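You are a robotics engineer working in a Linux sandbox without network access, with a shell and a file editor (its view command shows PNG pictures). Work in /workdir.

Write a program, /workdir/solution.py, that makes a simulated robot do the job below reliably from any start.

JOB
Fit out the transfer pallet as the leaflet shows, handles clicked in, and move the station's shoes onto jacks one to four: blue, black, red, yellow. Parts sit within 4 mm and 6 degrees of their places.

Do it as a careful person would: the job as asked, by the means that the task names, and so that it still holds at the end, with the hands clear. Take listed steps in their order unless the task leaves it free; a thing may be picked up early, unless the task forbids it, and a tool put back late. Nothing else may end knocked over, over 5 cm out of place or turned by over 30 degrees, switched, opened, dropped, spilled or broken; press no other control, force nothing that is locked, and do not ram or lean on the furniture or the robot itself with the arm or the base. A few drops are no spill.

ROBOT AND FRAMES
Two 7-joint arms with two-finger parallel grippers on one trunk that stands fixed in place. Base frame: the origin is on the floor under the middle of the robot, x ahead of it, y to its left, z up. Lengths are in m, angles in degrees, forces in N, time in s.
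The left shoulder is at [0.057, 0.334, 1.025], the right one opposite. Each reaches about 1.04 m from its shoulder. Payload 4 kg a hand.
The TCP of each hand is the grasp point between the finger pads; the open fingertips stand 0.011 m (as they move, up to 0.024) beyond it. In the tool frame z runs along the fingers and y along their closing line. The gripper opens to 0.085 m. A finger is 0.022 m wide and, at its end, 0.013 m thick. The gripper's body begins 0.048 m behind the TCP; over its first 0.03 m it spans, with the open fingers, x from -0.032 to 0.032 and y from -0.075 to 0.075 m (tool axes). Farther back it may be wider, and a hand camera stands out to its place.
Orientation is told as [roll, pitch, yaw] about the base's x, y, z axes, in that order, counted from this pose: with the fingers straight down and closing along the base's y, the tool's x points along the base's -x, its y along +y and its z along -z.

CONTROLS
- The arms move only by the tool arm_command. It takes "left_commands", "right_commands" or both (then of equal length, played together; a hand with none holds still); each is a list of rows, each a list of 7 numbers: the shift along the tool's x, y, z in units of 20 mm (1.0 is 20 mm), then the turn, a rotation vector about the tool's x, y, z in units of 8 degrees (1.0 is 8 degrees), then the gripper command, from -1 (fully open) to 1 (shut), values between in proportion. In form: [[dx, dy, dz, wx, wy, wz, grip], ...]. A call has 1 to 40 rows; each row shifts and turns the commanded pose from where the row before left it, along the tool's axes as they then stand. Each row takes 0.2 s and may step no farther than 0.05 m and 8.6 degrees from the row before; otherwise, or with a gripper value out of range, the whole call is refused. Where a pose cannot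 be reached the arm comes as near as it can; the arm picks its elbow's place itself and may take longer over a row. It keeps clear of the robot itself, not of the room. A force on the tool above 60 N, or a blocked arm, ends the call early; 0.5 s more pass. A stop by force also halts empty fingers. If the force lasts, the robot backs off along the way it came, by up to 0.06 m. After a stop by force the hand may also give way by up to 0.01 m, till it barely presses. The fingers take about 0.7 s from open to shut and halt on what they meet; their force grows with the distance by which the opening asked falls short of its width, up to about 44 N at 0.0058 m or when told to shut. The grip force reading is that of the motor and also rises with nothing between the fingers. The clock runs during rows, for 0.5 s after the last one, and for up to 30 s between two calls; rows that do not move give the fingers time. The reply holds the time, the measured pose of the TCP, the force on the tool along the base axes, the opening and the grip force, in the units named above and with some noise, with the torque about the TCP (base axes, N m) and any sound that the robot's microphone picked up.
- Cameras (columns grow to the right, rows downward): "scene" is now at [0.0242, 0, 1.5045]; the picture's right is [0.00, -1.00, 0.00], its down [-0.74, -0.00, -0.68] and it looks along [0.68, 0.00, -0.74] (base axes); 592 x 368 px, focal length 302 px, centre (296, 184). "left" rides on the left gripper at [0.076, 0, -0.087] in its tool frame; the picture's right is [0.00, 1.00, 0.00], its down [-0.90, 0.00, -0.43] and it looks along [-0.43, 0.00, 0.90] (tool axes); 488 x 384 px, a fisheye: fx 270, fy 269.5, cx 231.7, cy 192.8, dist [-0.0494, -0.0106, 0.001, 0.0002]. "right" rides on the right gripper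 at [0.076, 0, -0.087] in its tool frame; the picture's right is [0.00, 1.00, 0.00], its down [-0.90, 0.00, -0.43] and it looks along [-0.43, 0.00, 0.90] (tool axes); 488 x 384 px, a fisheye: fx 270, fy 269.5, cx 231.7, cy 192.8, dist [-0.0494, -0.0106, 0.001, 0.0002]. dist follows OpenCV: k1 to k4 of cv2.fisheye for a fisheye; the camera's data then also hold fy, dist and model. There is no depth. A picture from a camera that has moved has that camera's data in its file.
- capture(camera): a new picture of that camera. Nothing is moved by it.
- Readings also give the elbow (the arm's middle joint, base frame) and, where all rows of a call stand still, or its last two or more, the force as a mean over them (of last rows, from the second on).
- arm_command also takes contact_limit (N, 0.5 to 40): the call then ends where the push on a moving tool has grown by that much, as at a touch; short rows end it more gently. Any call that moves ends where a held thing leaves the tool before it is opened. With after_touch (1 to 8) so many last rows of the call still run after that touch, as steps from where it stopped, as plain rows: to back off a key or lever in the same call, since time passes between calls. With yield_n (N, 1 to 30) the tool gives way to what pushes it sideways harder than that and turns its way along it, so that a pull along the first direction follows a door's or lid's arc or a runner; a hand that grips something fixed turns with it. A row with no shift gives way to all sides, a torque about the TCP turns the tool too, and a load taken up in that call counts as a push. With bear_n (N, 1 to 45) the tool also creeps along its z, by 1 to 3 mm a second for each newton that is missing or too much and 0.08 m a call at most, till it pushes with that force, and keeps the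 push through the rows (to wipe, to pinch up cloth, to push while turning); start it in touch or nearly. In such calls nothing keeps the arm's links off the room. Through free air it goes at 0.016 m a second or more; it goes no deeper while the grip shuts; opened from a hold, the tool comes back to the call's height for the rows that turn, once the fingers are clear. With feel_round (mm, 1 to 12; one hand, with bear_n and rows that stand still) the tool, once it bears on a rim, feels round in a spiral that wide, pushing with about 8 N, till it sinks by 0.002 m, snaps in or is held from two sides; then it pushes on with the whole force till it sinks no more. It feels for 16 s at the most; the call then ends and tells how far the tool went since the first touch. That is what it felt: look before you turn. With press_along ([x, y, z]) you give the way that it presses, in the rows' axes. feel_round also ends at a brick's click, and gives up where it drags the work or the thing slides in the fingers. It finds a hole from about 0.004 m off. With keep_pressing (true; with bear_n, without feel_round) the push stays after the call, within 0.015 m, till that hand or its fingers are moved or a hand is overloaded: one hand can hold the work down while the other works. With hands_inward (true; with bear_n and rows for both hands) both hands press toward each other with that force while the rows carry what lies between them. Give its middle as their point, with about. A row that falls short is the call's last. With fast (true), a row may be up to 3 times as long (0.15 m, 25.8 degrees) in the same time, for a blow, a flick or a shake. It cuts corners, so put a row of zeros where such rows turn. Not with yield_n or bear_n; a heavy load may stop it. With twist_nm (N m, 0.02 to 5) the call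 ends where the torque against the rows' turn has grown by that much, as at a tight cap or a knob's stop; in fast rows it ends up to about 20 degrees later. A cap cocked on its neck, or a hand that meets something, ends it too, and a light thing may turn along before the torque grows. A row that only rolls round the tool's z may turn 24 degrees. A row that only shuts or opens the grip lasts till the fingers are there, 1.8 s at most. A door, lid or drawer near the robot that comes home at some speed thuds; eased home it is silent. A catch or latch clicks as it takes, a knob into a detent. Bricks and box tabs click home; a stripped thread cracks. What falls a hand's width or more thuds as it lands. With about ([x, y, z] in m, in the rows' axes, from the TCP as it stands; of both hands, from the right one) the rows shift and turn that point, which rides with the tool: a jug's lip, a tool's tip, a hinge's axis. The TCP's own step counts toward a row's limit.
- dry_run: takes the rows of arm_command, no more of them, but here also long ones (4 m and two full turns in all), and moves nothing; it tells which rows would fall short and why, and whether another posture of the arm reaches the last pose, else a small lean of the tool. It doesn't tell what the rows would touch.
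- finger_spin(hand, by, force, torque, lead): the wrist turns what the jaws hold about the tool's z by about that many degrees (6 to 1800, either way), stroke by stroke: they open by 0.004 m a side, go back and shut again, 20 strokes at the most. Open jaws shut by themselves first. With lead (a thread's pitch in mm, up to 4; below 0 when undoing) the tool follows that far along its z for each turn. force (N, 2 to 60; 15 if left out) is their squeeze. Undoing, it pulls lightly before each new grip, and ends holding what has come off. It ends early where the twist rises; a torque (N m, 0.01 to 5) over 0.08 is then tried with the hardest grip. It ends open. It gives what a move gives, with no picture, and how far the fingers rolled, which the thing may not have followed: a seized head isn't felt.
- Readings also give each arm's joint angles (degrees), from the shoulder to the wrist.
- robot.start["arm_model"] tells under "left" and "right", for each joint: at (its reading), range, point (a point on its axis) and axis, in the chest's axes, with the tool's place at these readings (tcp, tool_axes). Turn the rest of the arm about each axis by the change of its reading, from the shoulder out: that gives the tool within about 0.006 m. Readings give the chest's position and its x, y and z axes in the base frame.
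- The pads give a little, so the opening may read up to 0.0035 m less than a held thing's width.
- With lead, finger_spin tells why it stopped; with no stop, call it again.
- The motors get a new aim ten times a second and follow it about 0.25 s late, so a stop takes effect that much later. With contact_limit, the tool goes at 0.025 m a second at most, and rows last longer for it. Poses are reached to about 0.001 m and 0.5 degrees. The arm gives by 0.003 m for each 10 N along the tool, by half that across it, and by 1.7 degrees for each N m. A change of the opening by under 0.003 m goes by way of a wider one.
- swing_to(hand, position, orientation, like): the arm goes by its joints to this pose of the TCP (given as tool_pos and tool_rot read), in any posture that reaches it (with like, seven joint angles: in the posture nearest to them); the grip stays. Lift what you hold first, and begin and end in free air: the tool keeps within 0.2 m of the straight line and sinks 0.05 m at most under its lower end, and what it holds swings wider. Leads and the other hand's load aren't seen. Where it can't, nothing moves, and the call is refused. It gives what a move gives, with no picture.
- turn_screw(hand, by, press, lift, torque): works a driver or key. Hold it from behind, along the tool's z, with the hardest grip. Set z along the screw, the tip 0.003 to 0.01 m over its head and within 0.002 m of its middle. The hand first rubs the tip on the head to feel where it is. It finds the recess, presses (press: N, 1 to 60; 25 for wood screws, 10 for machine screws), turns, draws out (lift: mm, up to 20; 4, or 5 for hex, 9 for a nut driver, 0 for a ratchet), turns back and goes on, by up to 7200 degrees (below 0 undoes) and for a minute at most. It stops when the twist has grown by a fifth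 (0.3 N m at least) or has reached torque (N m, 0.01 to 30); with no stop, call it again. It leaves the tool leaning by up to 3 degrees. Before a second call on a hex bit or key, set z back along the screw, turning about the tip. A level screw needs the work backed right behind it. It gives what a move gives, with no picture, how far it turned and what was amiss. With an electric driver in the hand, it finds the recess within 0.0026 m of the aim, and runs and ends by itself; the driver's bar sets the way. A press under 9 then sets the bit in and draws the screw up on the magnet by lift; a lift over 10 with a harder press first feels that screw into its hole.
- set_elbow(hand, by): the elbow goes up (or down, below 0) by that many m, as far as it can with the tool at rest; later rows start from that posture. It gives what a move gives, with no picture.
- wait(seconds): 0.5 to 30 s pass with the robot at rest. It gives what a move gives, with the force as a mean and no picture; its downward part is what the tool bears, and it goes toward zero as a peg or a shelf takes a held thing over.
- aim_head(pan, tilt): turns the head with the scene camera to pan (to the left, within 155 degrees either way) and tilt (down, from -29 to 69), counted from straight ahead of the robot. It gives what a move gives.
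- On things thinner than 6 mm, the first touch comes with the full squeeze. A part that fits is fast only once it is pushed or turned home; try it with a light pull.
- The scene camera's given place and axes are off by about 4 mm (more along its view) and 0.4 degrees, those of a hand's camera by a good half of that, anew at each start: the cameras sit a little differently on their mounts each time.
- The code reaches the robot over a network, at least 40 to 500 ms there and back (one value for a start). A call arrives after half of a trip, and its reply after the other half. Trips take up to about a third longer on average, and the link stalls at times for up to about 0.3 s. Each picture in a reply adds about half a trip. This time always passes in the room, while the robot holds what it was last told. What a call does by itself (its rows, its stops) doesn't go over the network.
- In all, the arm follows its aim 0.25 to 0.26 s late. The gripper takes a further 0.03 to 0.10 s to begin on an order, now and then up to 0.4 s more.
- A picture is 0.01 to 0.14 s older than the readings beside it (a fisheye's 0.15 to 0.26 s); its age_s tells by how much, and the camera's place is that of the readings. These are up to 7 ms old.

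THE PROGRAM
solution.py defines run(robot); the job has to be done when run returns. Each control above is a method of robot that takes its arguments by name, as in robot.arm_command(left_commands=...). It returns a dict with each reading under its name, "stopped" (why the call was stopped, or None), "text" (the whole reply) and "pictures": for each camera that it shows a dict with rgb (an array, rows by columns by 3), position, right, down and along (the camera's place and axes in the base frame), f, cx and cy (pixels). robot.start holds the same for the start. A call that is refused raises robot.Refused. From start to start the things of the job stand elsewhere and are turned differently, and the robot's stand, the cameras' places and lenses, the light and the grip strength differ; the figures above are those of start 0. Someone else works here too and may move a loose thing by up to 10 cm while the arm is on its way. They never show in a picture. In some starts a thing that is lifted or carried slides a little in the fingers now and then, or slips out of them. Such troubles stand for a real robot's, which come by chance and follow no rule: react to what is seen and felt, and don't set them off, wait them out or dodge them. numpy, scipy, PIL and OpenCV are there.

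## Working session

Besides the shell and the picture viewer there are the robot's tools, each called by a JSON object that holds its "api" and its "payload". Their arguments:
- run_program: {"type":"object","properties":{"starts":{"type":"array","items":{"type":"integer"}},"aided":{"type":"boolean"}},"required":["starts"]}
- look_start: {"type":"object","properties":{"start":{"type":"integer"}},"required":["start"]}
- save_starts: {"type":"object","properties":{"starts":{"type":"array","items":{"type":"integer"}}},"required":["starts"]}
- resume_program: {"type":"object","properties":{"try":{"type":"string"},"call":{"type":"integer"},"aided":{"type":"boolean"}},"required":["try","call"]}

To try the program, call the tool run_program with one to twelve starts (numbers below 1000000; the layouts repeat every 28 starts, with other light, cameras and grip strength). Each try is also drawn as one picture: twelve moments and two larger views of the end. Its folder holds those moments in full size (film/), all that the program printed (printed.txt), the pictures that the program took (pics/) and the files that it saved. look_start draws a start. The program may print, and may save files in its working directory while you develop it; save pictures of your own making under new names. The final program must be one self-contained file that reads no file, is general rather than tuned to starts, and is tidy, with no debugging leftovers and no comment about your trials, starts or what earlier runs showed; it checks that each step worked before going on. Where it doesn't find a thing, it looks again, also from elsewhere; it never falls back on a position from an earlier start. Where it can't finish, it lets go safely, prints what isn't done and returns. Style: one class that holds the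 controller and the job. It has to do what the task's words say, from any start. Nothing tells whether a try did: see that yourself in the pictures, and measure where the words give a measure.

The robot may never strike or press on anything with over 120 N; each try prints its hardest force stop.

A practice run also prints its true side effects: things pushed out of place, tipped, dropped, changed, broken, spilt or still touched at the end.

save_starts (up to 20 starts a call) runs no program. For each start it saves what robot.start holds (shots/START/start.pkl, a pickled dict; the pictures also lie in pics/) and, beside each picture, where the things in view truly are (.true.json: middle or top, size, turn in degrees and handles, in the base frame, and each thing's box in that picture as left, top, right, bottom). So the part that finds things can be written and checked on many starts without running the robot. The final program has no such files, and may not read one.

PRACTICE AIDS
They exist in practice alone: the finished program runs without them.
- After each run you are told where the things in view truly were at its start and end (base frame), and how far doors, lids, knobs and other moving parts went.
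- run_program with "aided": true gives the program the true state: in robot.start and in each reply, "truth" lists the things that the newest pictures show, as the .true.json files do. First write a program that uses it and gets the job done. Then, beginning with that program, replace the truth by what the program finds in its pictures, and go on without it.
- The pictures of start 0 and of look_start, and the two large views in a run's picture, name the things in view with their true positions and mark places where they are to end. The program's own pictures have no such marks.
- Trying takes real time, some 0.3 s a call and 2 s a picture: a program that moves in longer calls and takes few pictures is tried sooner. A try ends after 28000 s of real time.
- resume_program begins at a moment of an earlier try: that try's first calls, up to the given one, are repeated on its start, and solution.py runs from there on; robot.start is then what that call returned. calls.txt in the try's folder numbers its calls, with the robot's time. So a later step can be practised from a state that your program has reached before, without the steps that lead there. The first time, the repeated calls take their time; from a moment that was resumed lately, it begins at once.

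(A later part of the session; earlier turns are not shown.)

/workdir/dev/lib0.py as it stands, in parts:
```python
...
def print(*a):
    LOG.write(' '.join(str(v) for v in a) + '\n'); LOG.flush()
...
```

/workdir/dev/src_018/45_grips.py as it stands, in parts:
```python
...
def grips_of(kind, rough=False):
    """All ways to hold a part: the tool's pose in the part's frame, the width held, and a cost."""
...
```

```bash
cd /workdir && sed -n 310,620p src/55_job.py
```

```text
            views = self.tour()
        else:
            point = carry(part.hunch, part.shape.middle)
            views = self.look_round('left' if point[1] > 0.03 else 'right', point, 4) + [self.look('scene')]
        self.review(views)
        self.locate(views)

    def check(self):
        """A last look at the pallet from several sides."""
        views = self.look_round('right', self.on_pallet(pose((0, 0, 0.04)))[:3, 3], 4)
        self.refit(views, 'pallet', leeway(2, 2, 1, 0.01, 0.01, 0.5))
        self.review(views)

    # ------------------------------------------------------------ handling

    def fetch(self, part, plan):
        part.moves += 1
        if not np.isfinite(plan.cost):
            if part.moves % 2 < 1:
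                self.drag(part)
            self.lose(part)
            raise RuntimeError(f'no grip gets the {part.name} on its way')
        hand = plan.hand
        self.call_on(hand)
        self.travel(hand, backed(part.frame @ plan.grip.frame, APPROACH))
        self.close_on(hand, part, plan.grip)
        part.last = part.frame
        self.attach(hand, part, plan.grip)
        self.glide(hand, within_reach(hand, shifted(self.aim[hand], UP * 0.03)), stride=0.005)
        part.clicked, part.presses = False, 0
        self.sight_load(part)

    def close_on(self, hand, part, grip):
        """From the start of the way in: looks, goes in, looks again and shuts the fingers on a part."""
        try:
            self.set_opening(hand, grip.opening)
            for arrived in (False, True):
                self.sight_part(hand, part, arrived)
                tool = part.frame @ grip.frame
                if not arrived:
                    self.glide(hand, backed(tool, APPROACH))
                if not self.glide(hand, tool, stride=0.005, contact_limit=6) and not alike(self.aim[hand], tool, 0.004, 4):
                    part.shunned.append((hand, grip.frame))
                    raise RuntimeError(f'the {hand} hand met something on its way to the {part.name}')
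            self.set_opening(hand, 0.0)
            width = self.width(hand)
            if not max(0.004, grip.width - 0.010) < width < grip.width + 0.007:
                part.shunned.append((hand, grip.frame))
                self.set_opening(hand, grip.opening)
                if not part.hand:
                    self.phantoms += [carry(part.frame, part.shape.probes)] * (width < 0.004)
                    self.lose(part)
                raise RuntimeError(f'the {hand} hand did not shut on the {part.name}')
        except RuntimeError:
            self.back_off(hand)
            raise

    def sight_part(self, hand, part, arrived):
        """Measures a part in a picture from the hand that is to take it, and checks on what stands around it."""
        view = self.look(hand)
        fresh = not arrived and not part.hand
        if fresh:
            known = len(self.things())
            self.review([view], part)
            if len(self.things()) < known:
                raise RuntimeError(f'something near the {part.name} has moved')
        seen = (track if fresh else follow)(self.render([view], part), part.shape, part.frame, self.doubt(part, 7 if fresh else 2.5))
        if seen.covered > 0.1 and missing(part, seen, STILL if fresh else STILL - 0.17):
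            if not part.hand:
                self.lose(part)
            raise RuntimeError(f'the {part.name} is not where it was')
        middle, before, part.frame = pose(part.shape.middle), part.frame, seen.frame
        if not alike(before @ middle, part.frame @ middle, 0.008, 10):
            raise RuntimeError(f'the {part.name} has shifted')

    def doubt(self, part, sideways):
        """How far a part may be from where it is thought to be: neither higher nor tilted if it stands upright."""
        leaning = 0.01 if part.frame[2, 2] > 0.9999 and not part.hand else 2
        return leeway(sideways, sideways, leaning, leaning, leaning, sideways)

    def attach(self, hand, part, grip):
        """Measures a part in the shut fingers before it is moved."""
        view, = self.render([self.look(hand)], part)
        seen = follow([view], part.shape, part.frame, self.doubt(part, 2.5))
        part.hand, part.grip, part.width, part.misses = hand, grip.frame, self.width(hand) + 0.001, 0
        self.note_hold(part, seen.frame if seen.match > STILL - 0.1 else part.frame, view)

    def note_hold(self, part, frame, view):
        """Keeps how a part lies in the hand, and how it looks from there so that a slide will show."""
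        part.frame, part.hold, part.unsure = frame, inverse(self.aim[part.hand]) @ frame, False
        part.seeming = as_seen(view, part.shape, frame)
        part.bar = min(judged([view], part.seeming, *fit([view], part.seeming, frame, leeway(*[0.1] * 6), reaches=(2,))).match - 0.15, 0.55)

    def play(self, part):
        """How a held part may have moved between the pads: mostly down, or about their closing line. Returns errors and their axes."""
        pads = backed(self.aim[part.hand], 0.01 - fingertip(part.width))
        down = np.degrees(np.arctan2(-pads[2, 0], -pads[2, 2]))
        return (leeway(2.5, 1.5, 4, 2, 9, 2) if part.kind == 'shoe' else leeway(2.5, 0.5, 4, 0.5, 5, 0.7)), pads @ pose(rotation=turn('y', down))

    def sight_load(self, part):
        """Follows a small slide of a held part in that hand's picture; after a large one its pose is unsure."""
        view, = self.render([self.look(part.hand)], part)
        seen = follow([view], part.seeming, part.frame, *self.play(part))
        part.unsure |= seen.match < part.bar or not alike(seen.frame, part.frame, 0.012, 9)
        if seen.match > part.bar and edge_shift(view, part.seeming, part.frame, seen.frame) > 2.5:
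            part.frame, part.hold = seen.frame, inverse(self.aim[part.hand]) @ seen.frame
        return view

    def measure_load(self, part):
        """Measures a part that is held between the arms in pictures from both hands; False if it does not show there."""
        other = OTHER[part.hand]
        tools = vantages(other, carry(part.frame, part.shape.middle), 0.17 + 1.2 * part.shape.radius, self.bench + 0.13, self.pictures)
        clear = self.headroom(other, tools) == 0
        views = self.look_from(other, unlike(other, tools[clear & np.isfinite(reaching_over(other, tools))][:80], 2 + part.unsure))
        views = self.render(views + [self.look(part.hand)], part)
        errors, axes = self.play(part)
        errors = np.hypot(errors, leeway(1, 1, 1, 1, 1, 1))
        seen = track(views, part.shape, part.frame, errors, axes)
        if seen.match < PLAIN:
            seen = max(seen, track(views, part.shape, part.frame, errors * (3, 1.5, 2, 3, 5, 3), axes), key=merit_of)
        self.note_hold(part, seen.frame, views[-1])
        return seen.match > STILL - 0.05

    def inspect(self, part):
        """Shows a held part to the other hand, tipping it as little as may be."""
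        hand = part.hand
        tools = pose(self.meeting_point(), ATTITUDES) @ pose(-part.shape.middle) @ inverse(part.hold)
        tool = tools[(reaching_over(hand, tools) - 10 * ATTITUDES[:, 2] @ part.frame[2, :3]).argmin()]
        self.call_on(hand)
        self.travel(hand, within_reach(hand, shifted(tool, UP * self.headroom(hand, tool))))
        return self.measure_load(part)

    def deliver(self, part):
        part.moves += 0.5
        if part.moves > MOST_MOVES + 1 or part.unsure and not self.inspect(part):
            return self.abandon(part)
        goals, clear_of = part.errand
        plan = self.plan(part, goals if part.moves < MOST_MOVES and part.misses < 2 else [], clear_of=clear_of)
        if not np.isfinite(plan.cost):
            self.abandon(part)
        elif plan.taking:
            self.hand_over(part, plan)
        else:
            self.set_down(part, plan)

    def hand_over(self, part, plan):
        giver, taker = part.hand, OTHER[part.hand]
        self.call_on(giver)
        tools = {giver: plan.target @ inverse(part.hold), taker: plan.target @ plan.taking.frame}
        points = np.concatenate([carry(tools[giver], self.body(giver)), carry(tools[taker], self.body(taker))])
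        rise = max(0, (self.relief(giver)[plan_cells(points)] - points[:, 2]).max())
        self.travel(giver, within_reach(giver, shifted(tools[giver], UP * rise)))
        before = part.hold
        if not self.measure_load(part):
            return self.abandon(part)
        if not alike(before @ plan.taking.frame, part.hold @ plan.taking.frame, 0.008, 8):
            return
        try:
            self.travel(taker, backed(part.frame @ plan.taking.frame, 2 * APPROACH))
            self.glide(taker, backed(part.frame @ plan.taking.frame, APPROACH), contact_limit=8)
            self.close_on(taker, part, plan.taking)
        except RuntimeError:
            part.shunned.append((taker, plan.taking.frame))
            raise
        release = part.width + SLACKS[0][0]
        self.attach(taker, part, plan.taking)
        self.set_opening(giver, min(release, WIDEST))
        self.back_off(giver, 2 * APPROACH)
        self.call_on(taker)
        self.sight_load(part)

    def set_down(self, part, plan):
        """Brings a part over its place, lowers it till it sits, and lets go."""
        hand, target = part.hand, plan.target
        hover = UP * (target.depth + 0.015)
        self.call_on(hand)
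        self.travel(hand, shifted(target.frame, hover) @ inverse(part.hold))
        for spiral in (5, 8):
            seat = self.line_up(part, target, hover)
            if self.insert(part, seat, target, spiral):
                break
            self.glide(hand, shifted(self.aim[hand], UP * (hover[2] - self.height_over(part, seat))), stride=0.005)
        else:
            part.misses, part.unsure = part.misses + 1, True
            part.shunned += [(hand, inverse(part.hold))] * (part.misses > 1)
            part.moves += 2 * (part.misses > 2)
            raise RuntimeError(f'the {part.name} does not go into its place')
        part.hand, part.frame, part.alarms = None, seat, 0
        self.setbacks *= target.base != 'pallet'
        self.set_opening(hand, plan.release)
        self.back_off(hand)
        self.review([self.look(hand)])

    def line_up(self, part, target, hover):
        """Measures part and place in one picture taken from over the place; returns the part's pose when it sits."""
        hand, seat = part.hand, target.frame
        for _ in range(3):
            view = self.sight_load(part)
            if part.unsure:
                raise RuntimeError(f'the {part.name} has slid in the fingers')
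            if target.base:
                self.refit([view], target.base, leeway(1.5, 1.5, 0.5, 0.01, 0.01, 0.2))
                seat = self.fixtures[target.base].frame @ target.local
            goal = shifted(seat, hover) @ inverse(part.hold)
            if alike(self.aim[hand], goal, 0.008, 3):
                break
            self.glide(hand, goal, stride=0.006)
        return seat

    def height_over(self, part, seat):
        return (self.measured(part.hand) @ part.hold)[2, 3] - seat[2, 3]

    def bear_down(self, hand, poses, force, **how):
        """Takes a hand through poses while it pushes straight down."""
        self.send(hand, poses, bear_n=force, press_along=(-UP @ self.aim[hand][:3, :3]).tolist(), **how)
        self.set_aim(hand, self.measured(hand))

    def insert(self, part, seat, target, spiral):
        """Lowers a part till it touches, feels for the hole if that is the rim, and presses it home; True if it is in."""
        hand, tool = part.hand, seat @ inverse(part.hold)
        snapping = part.kind == 'handle' and target.base

        def on_rim():
            return self.height_over(part, seat) > max(target.depth - 0.006, 0.005)

        def home():
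            return part.clicked if snapping else self.height_over(part, seat) < 0.0025

        self.glide(hand, shifted(tool, UP * (target.depth + 0.006)), stride=0.004)
        self.set_aim(hand, self.measured(hand))
        idle = self.force(hand)
        self.send(hand, through(self.aim[hand], shifted(tool, UP * (target.depth + 0.003)), shifted(tool, -UP * 0.008), stride=0.0015), contact_limit=3)
        if target.depth and on_rim():
            self.bear_down(hand, self.aim[hand][None], 3, feel_round=spiral)
        for force in (6, 10) if target.depth else ():
            if not home() and not on_rim():
                self.relax(hand, idle)
                self.glide(hand, shifted(self.aim[hand], -UP * (self.height_over(part, seat) + (force + 4) * MM)), stride=0.0015, contact_limit=force)
        if part.clicked:
            return True
        if abs(self.height_over(part, seat)) > 0.004:
            self.sight_load(part)
        if part.kind == 'shoe' and target.depth and not on_rim():
            self.relax(hand, idle)
            frame = self.measured(hand) @ part.hold
            self.glide(hand, pose(frame[:3, 3], turn('z', heading(seat) - heading(frame))) @ pose(-frame[:3, 3]) @ self.aim[hand])
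        return not target.depth or not part.unsure and self.height_over(part, seat) < (0.005 if part.kind in ('post', 'rest') else 0.008)

    def abandon(self, part):
        """Lowers a part that has nowhere to go, as it is held, onto a free spot of the bench and lets go."""
        hand, middle = part.hand, carry(part.frame, part.shape.middle)
        spots = PLAN[::5, ::5][self.inland[::5, ::5] > 0.05] + UP * self.bench
        gaps = cKDTree(self.obstacles(part)).query(spots, distance_upper_bound=0.1)[0]
        prices = 4 * ramp(gaps, 0.1, 0.02) + 4 * ramp(self.inland[plan_cells(spots)], 0.14, 0.05) + np.linalg.norm(spots - middle, axis=1)
        height = middle[2] - carry(self.aim[hand], self.body(hand))[:, 2].min()
        tools = pose(spots[:, None] + UP * (height + 0.03), turn('z', range(-90, 91, 30))) @ pose(-middle) @ self.aim[hand]
        prices = (prices[:, None] + strain(hand, tools).clip(0, 20) + strain(hand, shifted(tools, UP * 0.1)).clip(0, 20)).ravel()
        best = np.argsort(prices)[:500]
        tools = tools.reshape(-1, 4, 4)[best]
        tool = tools[(prices[best] + 60 * self.headroom(hand, tools)).argmin()]
        with suppress(RuntimeError):
            self.call_on(hand)
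            self.travel(hand, shifted(tool, UP * self.headroom(hand, tool)))
        lowest = carry(self.aim[hand], self.body(hand))[:, 2].min()
        self.glide(hand, shifted(self.aim[hand], UP * (self.bench - 0.01 - lowest)), stride=0.004, contact_limit=3)
        part.last, part.hand = part.frame, None
        self.lose(part)
        self.set_opening(hand, min(part.width + SLACKS[0][0], WIDEST))
        self.back_off(hand)

    def touch(self, part, point, force):
        """Comes down on a point of a part with the shut fingertips till they push with a force; returns the hand."""
        rotations = pointing(*np.meshgrid((10, 20, 30, 40), range(-60, 61, 30), range(-150, 151, 30))).reshape(-1, 3, 3)
        tools = backed(pose(point, rotations), fingertip(0))
        crowding = 5 * ramp(room(tools, np.zeros(len(tools)), self.obstacles(part)), 0.02, 0.002) + 5 * tools[:, 2, 2]
        costs = np.array([strain(hand, tools) for hand in HANDS]) + crowding + self.whim(len(tools))
        side, k = np.unravel_index(costs.argmin(), costs.shape)
        hand = HANDS[side]
        self.call_on(hand)
        self.travel(hand, shifted(tools[k], UP * 0.04))
        self.set_opening(hand, 0.0)
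        self.glide(hand, shifted(tools[k], UP * 0.012), stride=0.005, contact_limit=force)
        self.glide(hand, shifted(tools[k], -UP * (0.008 + 0.0005 * force)), stride=0.002, contact_limit=force)
        return hand

    def press(self, part):
        """Presses a handle that stands in its holes till it clicks."""
        part.presses += 1
        self.back_off(self.touch(part, carry(part.frame, (0, 0, part.shape.vertices[:, 2].max())), 10 + 10 * part.presses))

    def drag(self, part):
        """Draws a part that no grip can get at a little way toward the side where there is most room."""
        points, tree = carry(part.frame, part.shape.skin), self.obstacles(part)
        tree = cKDTree(tree[tree[:, 2] > points[:, 2].min() + 0.004])
        ways = turn('z', range(0, 360, 20))[:, :, 0] * 0.035
        free = [np.minimum(tree.query(points[::5] + share * way)[0], 0.015).mean() for way in ways for share in (0.3, 1)]
        inland = self.inland[plan_cells(points.mean(axis=0) + ways)].clip(0, 0.08)
        way = ways[(np.reshape(free, (-1, 2)).mean(axis=1) + 0.2 * inland + 0.001 * self.whim(len(ways))).argmax()]
        hand = self.touch(part, points[(points[:, 2] - 0.5 * np.linalg.norm(points - points.mean(axis=0), axis=1)).argmax()], 3)
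        self.bear_down(hand, sweep(self.aim[hand], shifted(self.aim[hand], way), stride=0.004), 6)
        self.back_off(hand)


def run(robot):
    Job(robot).run()
```

```bash
cd /workdir && cat dev/trace.py dev/build.py dev/ed.py dev/t28.py dev/t40.py dev/worlds.py dev/t39.py; ls runs | tail -20
```

```text
import pickle, time, base64, zlib, traceback
np.set_printoptions(precision=1, suppress=True, linewidth=220)
LOG = open('log.txt', 'w')
RESUME = None
STOP_AFTER = None
STATES = None
START = None
SETBACKS, MOST_SETBACKS_DEV = [], 12


def log(*a):
    LOG.write(' '.join(str(v) for v in a) + '\n'); LOG.flush()


def ypr(f):
    return Rotation.from_matrix(f[:3, :3]).as_euler('ZYX', degrees=True)


def vec(v, d=1):
    return '[' + ' '.join('%g' % (round(float(x), d) + 0) for x in v) + ']'


def show(f):
    return vec(f[:3, 3] * 1000, 0) + vec(ypr(f), 0)


def delta(a, b, axes=None):
    R = np.eye(3) if axes is None else axes[:3, :3]
    return vec((b - a)[:3, 3] @ R * 1000) + vec(np.degrees(spin_of(b[:3, :3] @ a[:3, :3].T)) @ R)


class Proxy:
    def __init__(s, robot):
        s.r, s.start, s.Refused, s.n, s.t, s.pic, s.truth = robot, robot.start, robot.Refused, 0, 0, None, None

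    def __getattr__(s, name):
        def call(**k):
            s.n += 1
            rep = getattr(s.r, name)(**k)
            s.t = rep.get('t', s.t)
            if name == 'capture':
                s.pic, s.truth = rep['pictures'][k['camera']], rep.get('truth')
            extra = [l for l in rep['text'].split('\n') if l and not l.startswith(('t:', 'left_', 'right_', 'chest', 'head', 'left joints', 'right joints', 'stops so'))]
            extra = [l for l in extra if 'as much as was asked' not in l]
            if name != 'capture' and extra:
                log('      #%d' % s.n, name, '!', ' / '.join(extra)[:300])
            return rep
        return call


def nameof(shape):
    return next(n for n in ('handle', 'post', 'rest', 'pallet', 'station', 'rack', 'leaflet', 'leather', *SHOE_ORDER) if shape_of(n).corners is shape.corners)


DEPTH = [0]


def logged(plain, label):
    def tracked(views, shape, start, errors, axes=None):
        DEPTH[0] += 1
        try:
            seen = plain(views, shape, start, errors, axes)
        finally:
            DEPTH[0] -= 1
        if not DEPTH[0]:
            mid = pose(shape.middle)
            log('    ' + label, nameof(shape), 'pic', '+'.join(str(v.number) for v in views), 'm%.2f l%.2f c%.1f' % (seen.match, seen.like, seen.covered),
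                'pads' if axes is not None else 'base', delta(start @ mid, seen.frame @ mid, axes), truth_of(nameof(shape), seen.frame @ mid) if axes is None else '')
            for v in views:
                pickle.dump((v.number, nameof(shape), start, errors, axes, seen.frame, [(nameof(t.shape), t.frame) for t in JOB.things() if t.shape.corners is not shape.corners or t.frame is not start]), TRACKS); TRACKS.flush()
        return seen
    return tracked


track, follow = logged(track, 'track'), logged(follow, 'follow')


def truth_of(name, mid):
    T = [t for t in JOB.robot.truth or [] if kind_of(name) in t['name']]
    if not T:
        return ''
    t = min(T, key=lambda t: np.linalg.norm(mid[:3, 3] - t['centre']))
    return 'T%s y%g t%s' % (vec((mid[:3, 3] - t['centre']) * 1000), t['yaw'], t['tilt'])


TRACKS, LOOKS = open('tracks.pkl', 'wb'), open('looks.pkl', 'wb')


def wrap(name, describe=None, result=None, indent=1):
    plain = getattr(Job, name)

    def method(self, *a, **k):
        if describe:
            log('  ' * indent + '#%d t%.0f' % (self.robot.n, self.robot.t), name, describe(self, *a, **k))
        T = time.time()
        try:
            r = plain(self, *a, **k)
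        except RuntimeError as e:
            if indent == 0:
                log('  SETBACK', e)
                SETBACKS.append(e)
                if len(SETBACKS) > MOST_SETBACKS_DEV:
                    raise KeyboardInterrupt
            raise
        if result:
            log('  ' * indent + '#%d' % self.robot.n, name, '->', result(self, r, *a, **k), '(%.0fs)' % (time.time() - T) if time.time() - T > 3 else '')
        return r
    setattr(Job, name, method)


def tooldesc(hand, tool):
    z = tool[:3, 2]
    return 'tilt %.0f az %.0f str %.1f' % (np.degrees(np.arccos(np.clip(-z[2], -1, 1))), np.degrees(np.arctan2(z[1], z[0])), strain(hand, tool))


def gdesc(g):
    return 'at %s z %s y %s w %.0f o %.0f' % (vec(carry(g.frame, (0, 0, fingertip(g.width))) * 1000, 0), vec(g.frame[:3, 2]), vec(g.frame[:3, 1]), g.width * 1000, g.opening * 1000)


def senddesc(s, r, hand, poses, **k):
    return '%s n%d %s %s F%s w%.1f %s' % (hand, len(poses), 'ok' if r else 'STOP', vec(s.measured(hand)[:3, 3] * 1000, 1), vec(s.force(hand)), s.width(hand) * 1000, k.get('contact_limit', ''))


def snapshot(s):
    state = {k: v for k, v in vars(s).items() if k not in ('robot', 'reply', 'parts', 'fixtures')}
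    state['parts'] = [{k: (getattr(v, 'warp', None) if k == 'seeming' else v) for k, v in vars(p).items() if k != 'shape'} for p in s.parts]
    state['fixtures'] = {n: {k: v for k, v in vars(f).items() if k != 'shape'} for n, f in s.fixtures.items()}
    state['inland'] = s.inland.astype(np.float16)
    state['n'] = s.robot.n
    open('state%04d.z' % s.robot.n, 'wb').write(zlib.compress(pickle.dumps(state)))


step0, look0 = Job.step, Job.look


def step(s):
    snapshot(s)
    if STOP_AFTER and s.robot.n > STOP_AFTER:
        raise KeyboardInterrupt
    return step0(s)


def look(s, camera):
    v = look0(s, camera)
    v.number = s.robot.n
    pickle.dump((v.number, {k: x for k, x in s.robot.pic.items() if k != 'rgb'}, camera, v.frame, v.gain, dict(s.aim), {h: s.width(h) for h in HANDS},
                 {h: s.reply[h + '_elbow'] for h in HANDS}, [(nameof(t.shape), t.frame) for t in s.things()], s.robot.truth, s.bench), LOOKS); LOOKS.flush()
    return v


Job.step, Job.look = step, look
VERBOSE = False
send0 = Job.send


def send(s, hand, poses, **k):
    r = send0(s, hand, poses, **k)
    if VERBOSE or not r:
        log('      #%d' % s.robot.n, senddesc(s, r, hand, poses, **k))
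    return r


Job.send = send
wrap('unwind', lambda s, hand: '%s %s' % (hand, s.reply[hand + '_joint angles']), lambda s, r, hand: s.reply[hand + '_joint angles'], 2)
wrap('sight_load', None, lambda s, r, p: 'hold vs grip ' + delta(inverse(p.grip) @ pose(p.shape.middle), p.hold @ pose(p.shape.middle)) + ' ' + truth_of(p.name, p.frame @ pose(p.shape.middle)) + ' UNSURE' * bool(p.unsure), 2)
wrap('survey', lambda s: '', lambda s, r: '\n' + '\n'.join('     %s %s' % (nameof(t.shape), show(t.frame)) for t in s.things()), 0)
wrap('fetch', lambda s, p, plan: '%s %s cost %.1f ' % (p.name, show(p.frame), plan.cost) + ('%s %s %s' % (plan.hand, gdesc(plan.grip), tooldesc(plan.hand, p.frame @ plan.grip.frame)) if np.isfinite(plan.cost) else ''), None, 0)
wrap('deliver', lambda s, p: p.name, None, 0)
wrap('search', lambda s, p: p.name, lambda s, r, p: ' '.join(q.name for q in s.parts if q.frame is None) + '| ' + (show(p.frame) if p.frame is not None else ''), 0)
wrap('check', lambda s: '', None, 0)
wrap('hand_over', lambda s, p, plan: 'cost %.1f %s' % (plan.cost, gdesc(plan.taking)))
wrap('set_down', lambda s, p, plan: 'cost %.1f %s %s %s' % (plan.cost, plan.target.base, show(plan.target.frame), tooldesc(p.hand, plan.target.frame @ inverse(p.hold))))
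wrap('insert', None, lambda s, r, p, seat, *a: '%s %s' % (r, delta(seat, p.frame)), 2)
wrap('lose', lambda s, p: '%s %s' % (p.name, show(p.frame) if p.frame is not None else ''), None, 2)
wrap('abandon', lambda s, p: p.name)
wrap('inspect', lambda s, p: p.name)
wrap('measure_load', None, lambda s, r, p: '%s hold vs grip %s %s bar %.2f' % (r, delta(inverse(p.grip) @ pose(p.shape.middle), p.hold @ pose(p.shape.middle)), truth_of(p.name, p.frame @ pose(p.shape.middle)), p.bar), 2)
wrap('press', lambda s, p: p.name, lambda s, r, p: p.clicked, 0)
wrap('drag', lambda s, p: p.name)
wrap('attach', None, lambda s, r, hand, p, g: 'grip force %s width %.1f bar %.2f' % (s.reply[hand + '_grasp_force'], s.width(hand) * 1000, p.bar), 2)
refit0 = Job.refit


def refit(s, views, name, errors):
    before = s.fixtures[name].frame
    r = refit0(s, views, name, errors)
    log('    refit', name, r, delta(before, s.fixtures[name].frame))
    return r


Job.refit = refit


def verdict(j):
    if not j.robot.truth:
        return
    T = j.robot.capture(camera='scene')['truth']
    y0 = round(j.fixtures['pallet'].frame[1, 3] / 0.05 - 0.1) * 0.05 + 0.005
    out = []
    for name, place in PLACES:
        mid = np.array([0.76, y0, 0.764]) + carry(place, shape_of(name).middle)
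        own = [t for t in T if kind_of(name) in t['name']]
        if own:
            t = min(own, key=lambda t: np.linalg.norm(mid - t['centre']))
            d, yaw = np.linalg.norm(mid - t['centre']) * 1000, t['yaw'] % 90
            out.append('%s %.0f/%.0f/%s%s' % (name[:3], d, min(yaw, 90 - yaw), t['tilt'], '!' * bool(d > 4 or min(yaw, 90 - yaw) > 5 or t['tilt'] > 5)))
    log('VERDICT', ' '.join(out))


def run(robot):
    global JOB, RESUME, START
    if STATES:
        small = cv2.resize(robot.start['pictures']['scene']['rgb'], (12, 8), interpolation=cv2.INTER_AREA).astype(float)
        _, START, RESUME = min(STATES, key=lambda s: np.abs(small - s[0]).sum())
    proxy = Proxy(robot)
    if 'left_tool_pos' not in robot.start:
        proxy.start = proxy.wait(seconds=0.5)
    JOB = j = Job(proxy)
    if RESUME:
        state = pickle.loads(zlib.decompress(base64.b64decode(RESUME)))
        for p, q in zip(j.parts, state.pop('parts')):
            vars(p).update(q)
            p.seeming = SimpleNamespace(**{**vars(p.shape), 'warp': p.seeming}) if np.shape(p.seeming)[1:] == (3,) else p.shape
        j.fixtures = {n: SimpleNamespace(shape=shape_of(n), **f) for n, f in state.pop('fixtures').items()}
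        j.robot.n += state.pop('n')
        vars(j).update(state)
        j.inland = j.inland.astype(np.float32)
        if STATES:
            j.robot.n, j.aim = 0, {h: j.measured(h) for h in HANDS}
    T = time.time()
    try:
        globals().get('experiment', Job.run)(j)
    except KeyboardInterrupt:
        pass
    except Exception:
        log(traceback.format_exc())
        raise
    try:
        verdict(j)
    except Exception:
        log(traceback.format_exc())
    log('END calls %d t %.0f real %.0f cpu %.0f' % (j.robot.n, j.robot.t, time.time() - T, time.process_time()))
"""build.py            final file
build.py trace [resume=runs/X/stateNNNN.z] [stop=N]"""
import sys,glob,base64; sys.path.insert(0,'/workdir/dev')
from common import text
src='\n'.join(text(f) for f in sorted(glob.glob('/workdir/src/*.py')))
for a in sys.argv[1:]:
    if a.startswith('resume='): src=src.replace('RESUME = None','RESUME = %r'%base64.b64encode(open(a[7:],'rb').read()).decode())
    elif a.startswith('states='):
        import cv2,os
        S=[(cv2.resize(cv2.imread(os.path.dirname(f)+'/pics/000_scene.png')[...,::-1],(12,8),interpolation=cv2.INTER_AREA).tolist(),int(os.path.dirname(f).split('start')[1]),base64.b64encode(open(f,'rb').read()).decode())
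           for k in a[7:].split(',') for f in [sorted(glob.glob('/workdir/runs/%s/state*.z'%k))[0]]]
        src=src.replace('STATES = None','STATES = %r'%S)
    elif a.startswith('stop='): src=src.replace('STOP_AFTER = None','STOP_AFTER = '+a[5:])
    else: src+='\n'+text('/workdir/dev/%s.py'%a)
compile(src,'solution.py','exec')
open('/workdir/solution.py','w').write(src)
def sub(s,a,b,n=1):
    assert s.count(a)>=1,a
    assert n==0 or s.count(a)==n,(s.count(a),a)
    return s.replace(a,b)
def between(s,a,b,new):
    i=s.index(a); k=s.index(b,i) if b else len(s)
    return s[:i]+new+s[k:]
class F:
    def __init__(f,name):
        import glob; f.p=glob.glob('/workdir/src/%s*'%name)[0] if name[0].isdigit() else '/workdir/dev/'+name; f.s=open(f.p).read()
    def sub(f,a,b,n=1): f.s=sub(f.s,a,b,n); open(f.p,'w').write(f.s); return f
    def between(f,a,b,new): f.s=between(f.s,a,b,new); open(f.p,'w').write(f.s); return f
import sys; sys.path.insert(0,'dev')
from replay import *
def job_at(r,n):
    class R: start={h+k:v for h in HANDS for k,v in (('_tool_pos',[0,0,1]),('_tool_rot',[0,0,0]))}
    j=Job(R); state=r.state(n)
    for p,q in zip(j.parts,state.pop('parts')): vars(p).update(q)
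    j.fixtures={n:SimpleNamespace(shape=shape_of(n),**f) for n,f in state.pop('fixtures').items()}
    vars(j).update(state); j.inland=j.inland.astype(np.float32); return j
if __name__=='__main__':
    j=job_at(Run('013'),565)
    for p in j.parts: print(p.name,(p.frame[:3,3]*1000).round(),ypr(p.frame).round())
"""t40.py run state view... : replays locate"""
from t28 import *
import time
r=Run(sys.argv[1]); j=job_at(r,int(sys.argv[2])); a,b=map(int,sys.argv[3:5])
views=[r.view(n) for n in r.looks if a<=n<=b]
G=Job.locate.__globals__
def sh(f): return '%s%s'%((f[:3,3]*1000).round().astype(int),ypr(f).round().astype(int))
fn=G['find_near']
def find_near2(v,shape,seed,paint,bench):
    T=time.time(); f=fn(v,shape,seed,paint,bench); print('  seed',paint,(seed*1000).round(),len(v),'->',sh(f.frame),'q%.2f m%.2f c%.1f'%(f.quality,f.match,f.covered),'%.0fs'%(time.time()-T)); return f
G['find_near']=find_near2
ad=Job.adopt
def adopt(s,views,kind,shape,frame,bar):
    ok=ad(s,views,kind,shape,frame,bar); print('  adopt',kind,sh(frame),bar,ok); return ok
Job.adopt=adopt
pl=Job.plausible
def plausible(s,shape,frame):
    ok=pl(s,shape,frame)
    if not ok: print('  implausible',sh(frame))
    return ok
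Job.plausible=plausible
print([p.name for p in j.parts if p.frame is None]); j.locate(views); print([p.name for p in j.parts if p.frame is None])
print({(t['name'],*t['centre'],t['yaw'],t['tilt']) for v in views for t in v.truth or [] if 'shoe' in t['name']})
from t28 import *
import json
def truth(s):
    T={}
    for f in glob.glob('/workdir/shots/%d/pics/*.true.json'%s):
        for t in json.load(open(f))['things']: T[(t['name'],tuple(t['centre']))]=t
    return list(T.values())
def truth_world(s):
    class R: start={h+k:v for h in HANDS for k,v in (('_tool_pos',[0,0,1]),('_tool_rot',[0,0,0]))}
    j=Job(R); T=truth(s); y0=-0.245+0.05*{0:1,2:-2,4:1,5:-1,9:1,17:1,19:-1,20:2,22:-2,23:-1,24:1,26:-2,27:2}.get(s,0)
    j.bench=0.74; j.fixtures={n:SimpleNamespace(shape=shape_of(n),frame=pose(p)) for n,p in dict(pallet=(0.76,y0,0.764),station=(0.76,y0+0.43,0.746),rack=(0.593,y0+0.197,0.758),leaflet=(0.96,y0+0.15,0.74)).items()}
    j.inland=np.minimum.reduce([PLAN[...,0]-0.49,1.23-PLAN[...,0],PLAN[...,1]-y0+0.405,y0+0.8-PLAN[...,1]])
    rng=np.random.default_rng(s); shoes=[t for t in T if 'shoe' in t['name']]; names=list(rng.permutation(['blue','black','yellow']))
    shoes.sort(key=lambda t:(t['tilt']==0,-t['centre'][1])); names=['red']+names if shoes[0]['tilt'] else list(rng.permutation(SHOE_ORDER))
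    def put(name,R,c):
        p=next(p for p in j.parts if p.name==name and p.frame is None); f=pose(c,R)@pose(-p.shape.middle)
        low=carry(f,p.shape.vertices)[:,2].min()
        p.frame=shifted(f,UP*max(0,0.74-low))
    for n,t in zip(names,shoes):
        R=turn('ZYX',t['yaw']+180,5,t['tilt']*(1 if t['centre'][2]>0.764 else -1)) if t['tilt']>60 else turn('ZY',t['yaw']+180,-t['tilt'])
        put(n,R,np.array(t['centre']))
    for t in T:
        for k in ('handle','post','rest'):
            if k in t['name']: put(k,turn('z',t['yaw']+90),np.array(t['centre']))
    return j
def desc(hand,tool):
    z=tool[:3,2]; return 'tilt %.0f az %.0f str %.1f'%(np.degrees(np.arccos(-z[2])),np.degrees(np.arctan2(z[1],z[0])),strain(hand,tool))
def gdesc(g): return 'at %s z %s w %.0f o %.0f'%((carry(g.frame,(0,0,fingertip(g.width)))*1000).round(),g.frame[:3,2].round(1),g.width*1000,g.opening*1000)
def dry(j,verbose=False,steps=60):
    out=[]
    for _ in range(steps):
        T=time.time()
        held=[p for p in j.parts if p.hand]
        if held:
            p=held[0]; goals,clear=p.errand; p.moves+=0.5; plan=j.plan(p,goals if p.moves<MOST_MOVES else [],clear_of=clear)
            if not np.isfinite(plan.cost): out.append('%s ABANDON'%p.name); p.hand=None; p.frame=p.last; p.moves=99; continue
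            if plan.taking:
                if verbose: print('      hand-over cost %.1f'%plan.cost,gdesc(plan.taking),'|',desc(p.hand,plan.target@inverse(p.hold)),'|',desc(OTHER[p.hand],plan.target@plan.taking.frame),'%.1fs'%(time.time()-T))
                p.hand=OTHER[p.hand]; p.grip=plan.taking.frame; p.hold=inverse(plan.taking.frame); p.width=plan.taking.width; p.frame=plan.target; out.append('H')
            else:
                if verbose: print('      put on',plan.target.base,plan.target.frame[:3,3],'cost %.1f'%plan.cost,desc(p.hand,plan.target.frame@inverse(p.hold)),'rel %.0f'%(plan.release*1000),'%.1fs'%(time.time()-T))
                if p.kind=='shoe': out.append('(%.0f%s)'%(carry(p.grip,(0,0,0.01))[0]*1000,'s'*bool(abs(p.grip[1,1])<0.995)))
                p.hand=None; p.frame=plan.target.frame; p.clicked=plan.target.base=='pallet'; out.append({'pallet':'.','station':'S',None:'B'}[plan.target.base])
        elif pairs:=j.next_pairs():
            p,plan=j.choose(pairs); p.moves+=1
            if not np.isfinite(plan.cost): out.append(' %s NOPLAN'%p.name); p.moves=99; continue
            if verbose: print(p.name,p.frame[:3,3],plan.hand,'cost %.1f'%plan.cost,gdesc(plan.grip),desc(plan.hand,p.frame@plan.grip.frame),'%.1fs'%(time.time()-T))
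            p.last=p.frame; p.hand=plan.hand; p.grip=plan.grip.frame; p.hold=inverse(plan.grip.frame); p.width=plan.grip.width; out.append(' %s%s%.0f'%({'blue':'Bl','black':'Bk','red':'R','yellow':'Y'}.get(p.name,p.name[0]),plan.hand[0],plan.cost))
        else: break
    return ''.join(out)
if __name__=='__main__':
    for s in sys.argv[1:]:
        if s!='v': T=time.time(); print(s,dry(truth_world(int(s)),'v' in sys.argv),'%.0fs'%(time.time()-T),flush=True)
import re,glob,sys
for f in sorted(glob.glob('/workdir/runs/01[3-9]*/log.txt')+glob.glob('/workdir/runs/02*/log.txt')):
    L=open(f).read().split('\n'); out=None
    for l in L:
        m=re.search(r'fetch (\w+) (\[.*?\])(\[.*?\]) cost \S+ (\w+) at (\[.*?\]) z (\[.*?\]) y (\[.*?\]) w (\d+)',l)
        if m:
            if out: print(out)
            out=None
            if m[1] in('blue','black','red','yellow') and m[3]=='[0 0 0]': out='%s %s %s %s y%s w%s'%(f.split('/')[-2].replace('_start','/'),m[1][:3],m[4][0],m[5],m[7],m[8])
        if out:
            m=re.search(r'grip force (\S+) width (\S+)',l)
            if m: out+=' F%s/%s'%(m[1],m[2])
            m=re.search(r'sight_load.* y(-?\d+) t(\d+)',l)
            if m: out+=' t%s'%m[2]
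            m=re.search(r'insert -> (\w)',l)
            if m: out+=' I'+m[1]
            if 'hand_over' in l and 'cost' in l: out+=' HO'
            if 'has left' in l: out+=' LEFT'; print(out); out=None
    if out: print(out)
016_start19
016_start2
016_start27
016_start8
016_start9
017_start12
017_start2
017_start27
017_start9
018_start112
018_start117
018_start118
018_start123
018_start125
018_start128
018_start133
018_start134
019_start118
019_start125
019_start128
```

```bash
cd /workdir/dev && cat replay.py common.py ov.sh sh.sh; cat x4.py | head -60; cat > g0.py <<'E'
from t28 import *
import time
for kind in ('handle','post','rest','shoe'):
    for rough in (False,True):
        T=time.time(); g=grips_of(kind,rough); print(kind,rough,len(g.frames),'%.1fs'%(time.time()-T))
E
python3 g0.py
```

```text
import sys; sys.path.insert(0,'/workdir/dev')
from common import *
srcs()
from PIL import Image
def loadall(f):
    out=[]
    with open(f,'rb') as h:
        while True:
            try: out.append(pickle.load(h))
            except EOFError: return out
def ypr(f): return Rotation.from_matrix(f[:3,:3]).as_euler('ZYX',degrees=True)
def delta(a,b,axes=None):
    R=np.eye(3) if axes is None else axes[:3,:3]
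    return np.r_[(b-a)[:3,3]@R*1000,np.degrees(spin_of(b[:3,:3]@a[:3,:3].T))@R]
class Run:
    def __init__(s,d):
        s.d=d if os.path.exists(d) else sorted(glob.glob('/workdir/runs/%s*'%d))[0]; L=loadall(s.d+'/looks.pkl'); s.looks={l[0]:l for l in L}
        pics=sorted([f for f in glob.glob(s.d+'/pics/*.png') if not os.path.basename(f).startswith('000_')],key=lambda f:int(os.path.basename(f).split('_')[0]))
        pics=pics[:len(pics)-('VERDICT' in open(s.d+'/log.txt').read())][-len(L):]
        s.pics=dict(zip(s.looks,pics)); s.tracks={t[0]:t for t in loadall(s.d+'/tracks.pkl')}
    def view(s,n,things=None):
        _,p,cam,frame,gain,aim,width,elbows,T,truth,bench=s.looks[n]
        v=develop(dict(p,rgb=np.array(Image.open(s.pics[n]).convert('RGB'))),gain); v.camera,v.frame,v.hands,v.number,v.truth,v.aim,v.width,v.picture=cam,frame,[],n,truth,aim,width,p
        for h,tool in aim.items():
            e=np.array(elbows[h]); v.hands+=[(hand_shape(round(width[h]/MM)),tool),limb(shoulder(h),e),limb(e,backed(tool,WRIST)[:3,3])]
        v.things=[SimpleNamespace(name=a,shape=shape_of(a),frame=f) for a,f in (T if things is None else things)]; v.bench=bench
        return expect(v,v.things)
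    def track(s,n):
        _,name,start,errors,axes,result,T=s.tracks[n]; return s.view(n,T),shape_of(name),start,errors,axes,result
    def state(s,n):
        import zlib; return pickle.loads(zlib.decompress(open(s.d+'/state%04d.z'%n,'rb').read()))
def hand_outline(v,im,k):
    h=v.camera
    for f,half in zip(*hand_blocks(round(v.width[h]/MM))):
        if f[2,3]<-0.06: continue
        P=project(v,carry(v.aim[h]@f,np.array(list(product((-1,1),repeat=3)))*half))
        for a in range(8):
            for b in (1,2,4):
                if a&b: cv2.line(im,tuple(((P[a]+.5)*k-.5).astype(int)),tuple(((P[a-b]+.5)*k-.5).astype(int)),(255,80,80),1)
if __name__=='__main__':
    r=Run(sys.argv[1]); ims=[]
    for n in sys.argv[2:]:
        n=int(n)
        if n in r.tracks:
            v,shape,start,errors,axes,result=r.track(n); im=draw(v,shape,result,k=1.36,full=True)
        else:
            v=r.view(n); im=None
            for t in v.things: im=draw(v,t.shape,t.frame,k=1.36,full=True,im=im)
        cv2.putText(im,str(n),(10,25),0,0.8,(255,255,0),2); ims.append(im)
    save(sheet(ims))
import sys,glob,pickle,os,json,time
def text(f):
    s=open(f).read()
    if '@@SHOE@@' in s: s=s.replace('@@SHOE@@',open('/workdir/dev/shoe_table.txt').read().rstrip())
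    return s
def srcs(*names):
    g=sys._getframe(1).f_globals
    src='\n'.join(text(f) for f in sorted(glob.glob('/workdir/src/*.py')) if not names or any(n in f for n in names))
    open('/tmp/all.py','w').write(src); exec(compile(src,'/tmp/all.py','exec'),g)
    exec(compile(open('/workdir/dev/draw.py').read(),'draw.py','exec'),g)
def load(f): return pickle.load(open(f,'rb'))
#!/bin/bash
# ov.sh run [from to] : overview
awk -v a=${2:-0} -v b=${3:-99999} '{ if (match($0,/#[0-9]+/)) n=substr($0,RSTART+1,RLENGTH-1)+0; if (n>=a && n<=b) print }' /workdir/runs/$1/log.txt | grep -E "fetch|SETBACK|search ->|abandon|drag|lose |hand_over|set_down|press|VERDICT|END|Error" | sed 's/^ *//; s/ t[0-9]* / /; s/ z \[[^]]*\] y \[[^]]*\]//; s/\[0 0 0\]//; s/ str / s/; s/ cost / c/' | cut -c1-${4:-120}
#!/bin/bash
# sh.sh run from to : log lines between two call numbers
awk -v a=$2 -v b=$3 '{ if (match($0,/#[0-9]+/)) n=substr($0,RSTART+1,RLENGTH-1)+0; else if (match($0,/pic [0-9]+/)) n=substr($0,RSTART+4,RLENGTH-4)+0; if (n>=a && n<=b) print }' /workdir/runs/$1/log.txt | grep -v "refit" | sed 's/^ *//; s/hold vs grip //; s/arm_command ! //' | cut -c1-${4:-150}

def experiment(j):
    shape = shape_of('leather')
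    part = next(p for p in j.parts if p.name == 'black')
    lists = {128: [(30, -14, 56, 0), (30, -24, 56, 0), (30, -32, 58, 0), (40, -9, 57, 0), (40, -18, 59, 0), (30, -40, 62, 0), (40, -10, 58, 8), (30, -8, 56, 0)],
             125: [(20, -18, 55, 0), (20, -28, 55, 0), (20, -36, 55, 0), (20, -12, 55, 0), (20, -44, 58, 0), (30, -20, 52, 0), (30, -24, 62, 0), (30, -75, 60, 0)],
             118: [(40, -22, 62, 0), (40, -14, 58, 0), (40, -18, 60, 8), (30, -24, 56, 8), (30, -28, 54, 0), (35, -20, 56, 0), (30, -62, 58, 0), (30, -92, 62, 0)]}
    station = j.fixtures['station'].frame
    jack = JACKS[3]
    def state(tag):
        j.pause()
        j.look('right')
        F, T = np.zeros(3), np.zeros(3)
        rep = j.robot.wait(seconds=3)
        log('   X', tag, truth_of('black', part.frame @ pose(shape.middle)), 'F', rep['right_wrist_force'], 'T', rep['right_wrist_torque'], 'tcp', rep['right_tool_pos'], 'gf', rep['right_grasp_force'], rep['right_gripper_width'])
    for tilt, x, z, skew in lists[START]:
        try:
            while part.frame is None:
                j.search(part)
            tips = pose(np.array([x, 0, z]) * MM, pointing(tilt) @ turn('x', skew))
            w, mid, t = pinched(carry(inverse(tips), shape.skin))
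            tool = tips @ pose((0, mid[1], -fingertip(w)))
            log('X grip', tilt, x, z, skew, 'contact', vec(carry(tips, mid) * 1000, 0), 'y', vec(tool[:3, 1], 2), 'gap', room(tool[None], [w + 0.024], shape.skin), 'strain', strain('right', part.frame @ tool))
            j.fetch(part, SimpleNamespace(cost=0, hand='right', grip=SimpleNamespace(frame=tool, width=w, opening=min(w + 0.024, WIDEST))))
            state('lifted')
            here = j.aim['right']
            j.travel('right', shifted(here, (-0.02, -0.3, 0.08)))
            j.travel('right', shifted(here, (0, 0, 0.01)))
            state('moved')
            j.robot.wait(seconds=25)
            state('waited')
            j.sight_load(part)
            if part.unsure:
                j.inspect(part)
            target = SimpleNamespace(frame=station @ jack, local=jack, base='station', depth=0.018, price=0)
            j.set_down(part, SimpleNamespace(cost=0, target=target, release=min(w + 0.024, WIDEST)))
        except RuntimeError as e:
            log('X failed', e)
            if part.hand:
                break
handle False 986 1.8s
handle True 5242 7.4s
post False 678 0.9s
post True 6400 5.2s
rest False 1026 0.7s
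rest True 6820 5.0s
shoe False 1694 1.7s
shoe True 5548 9.6s
```

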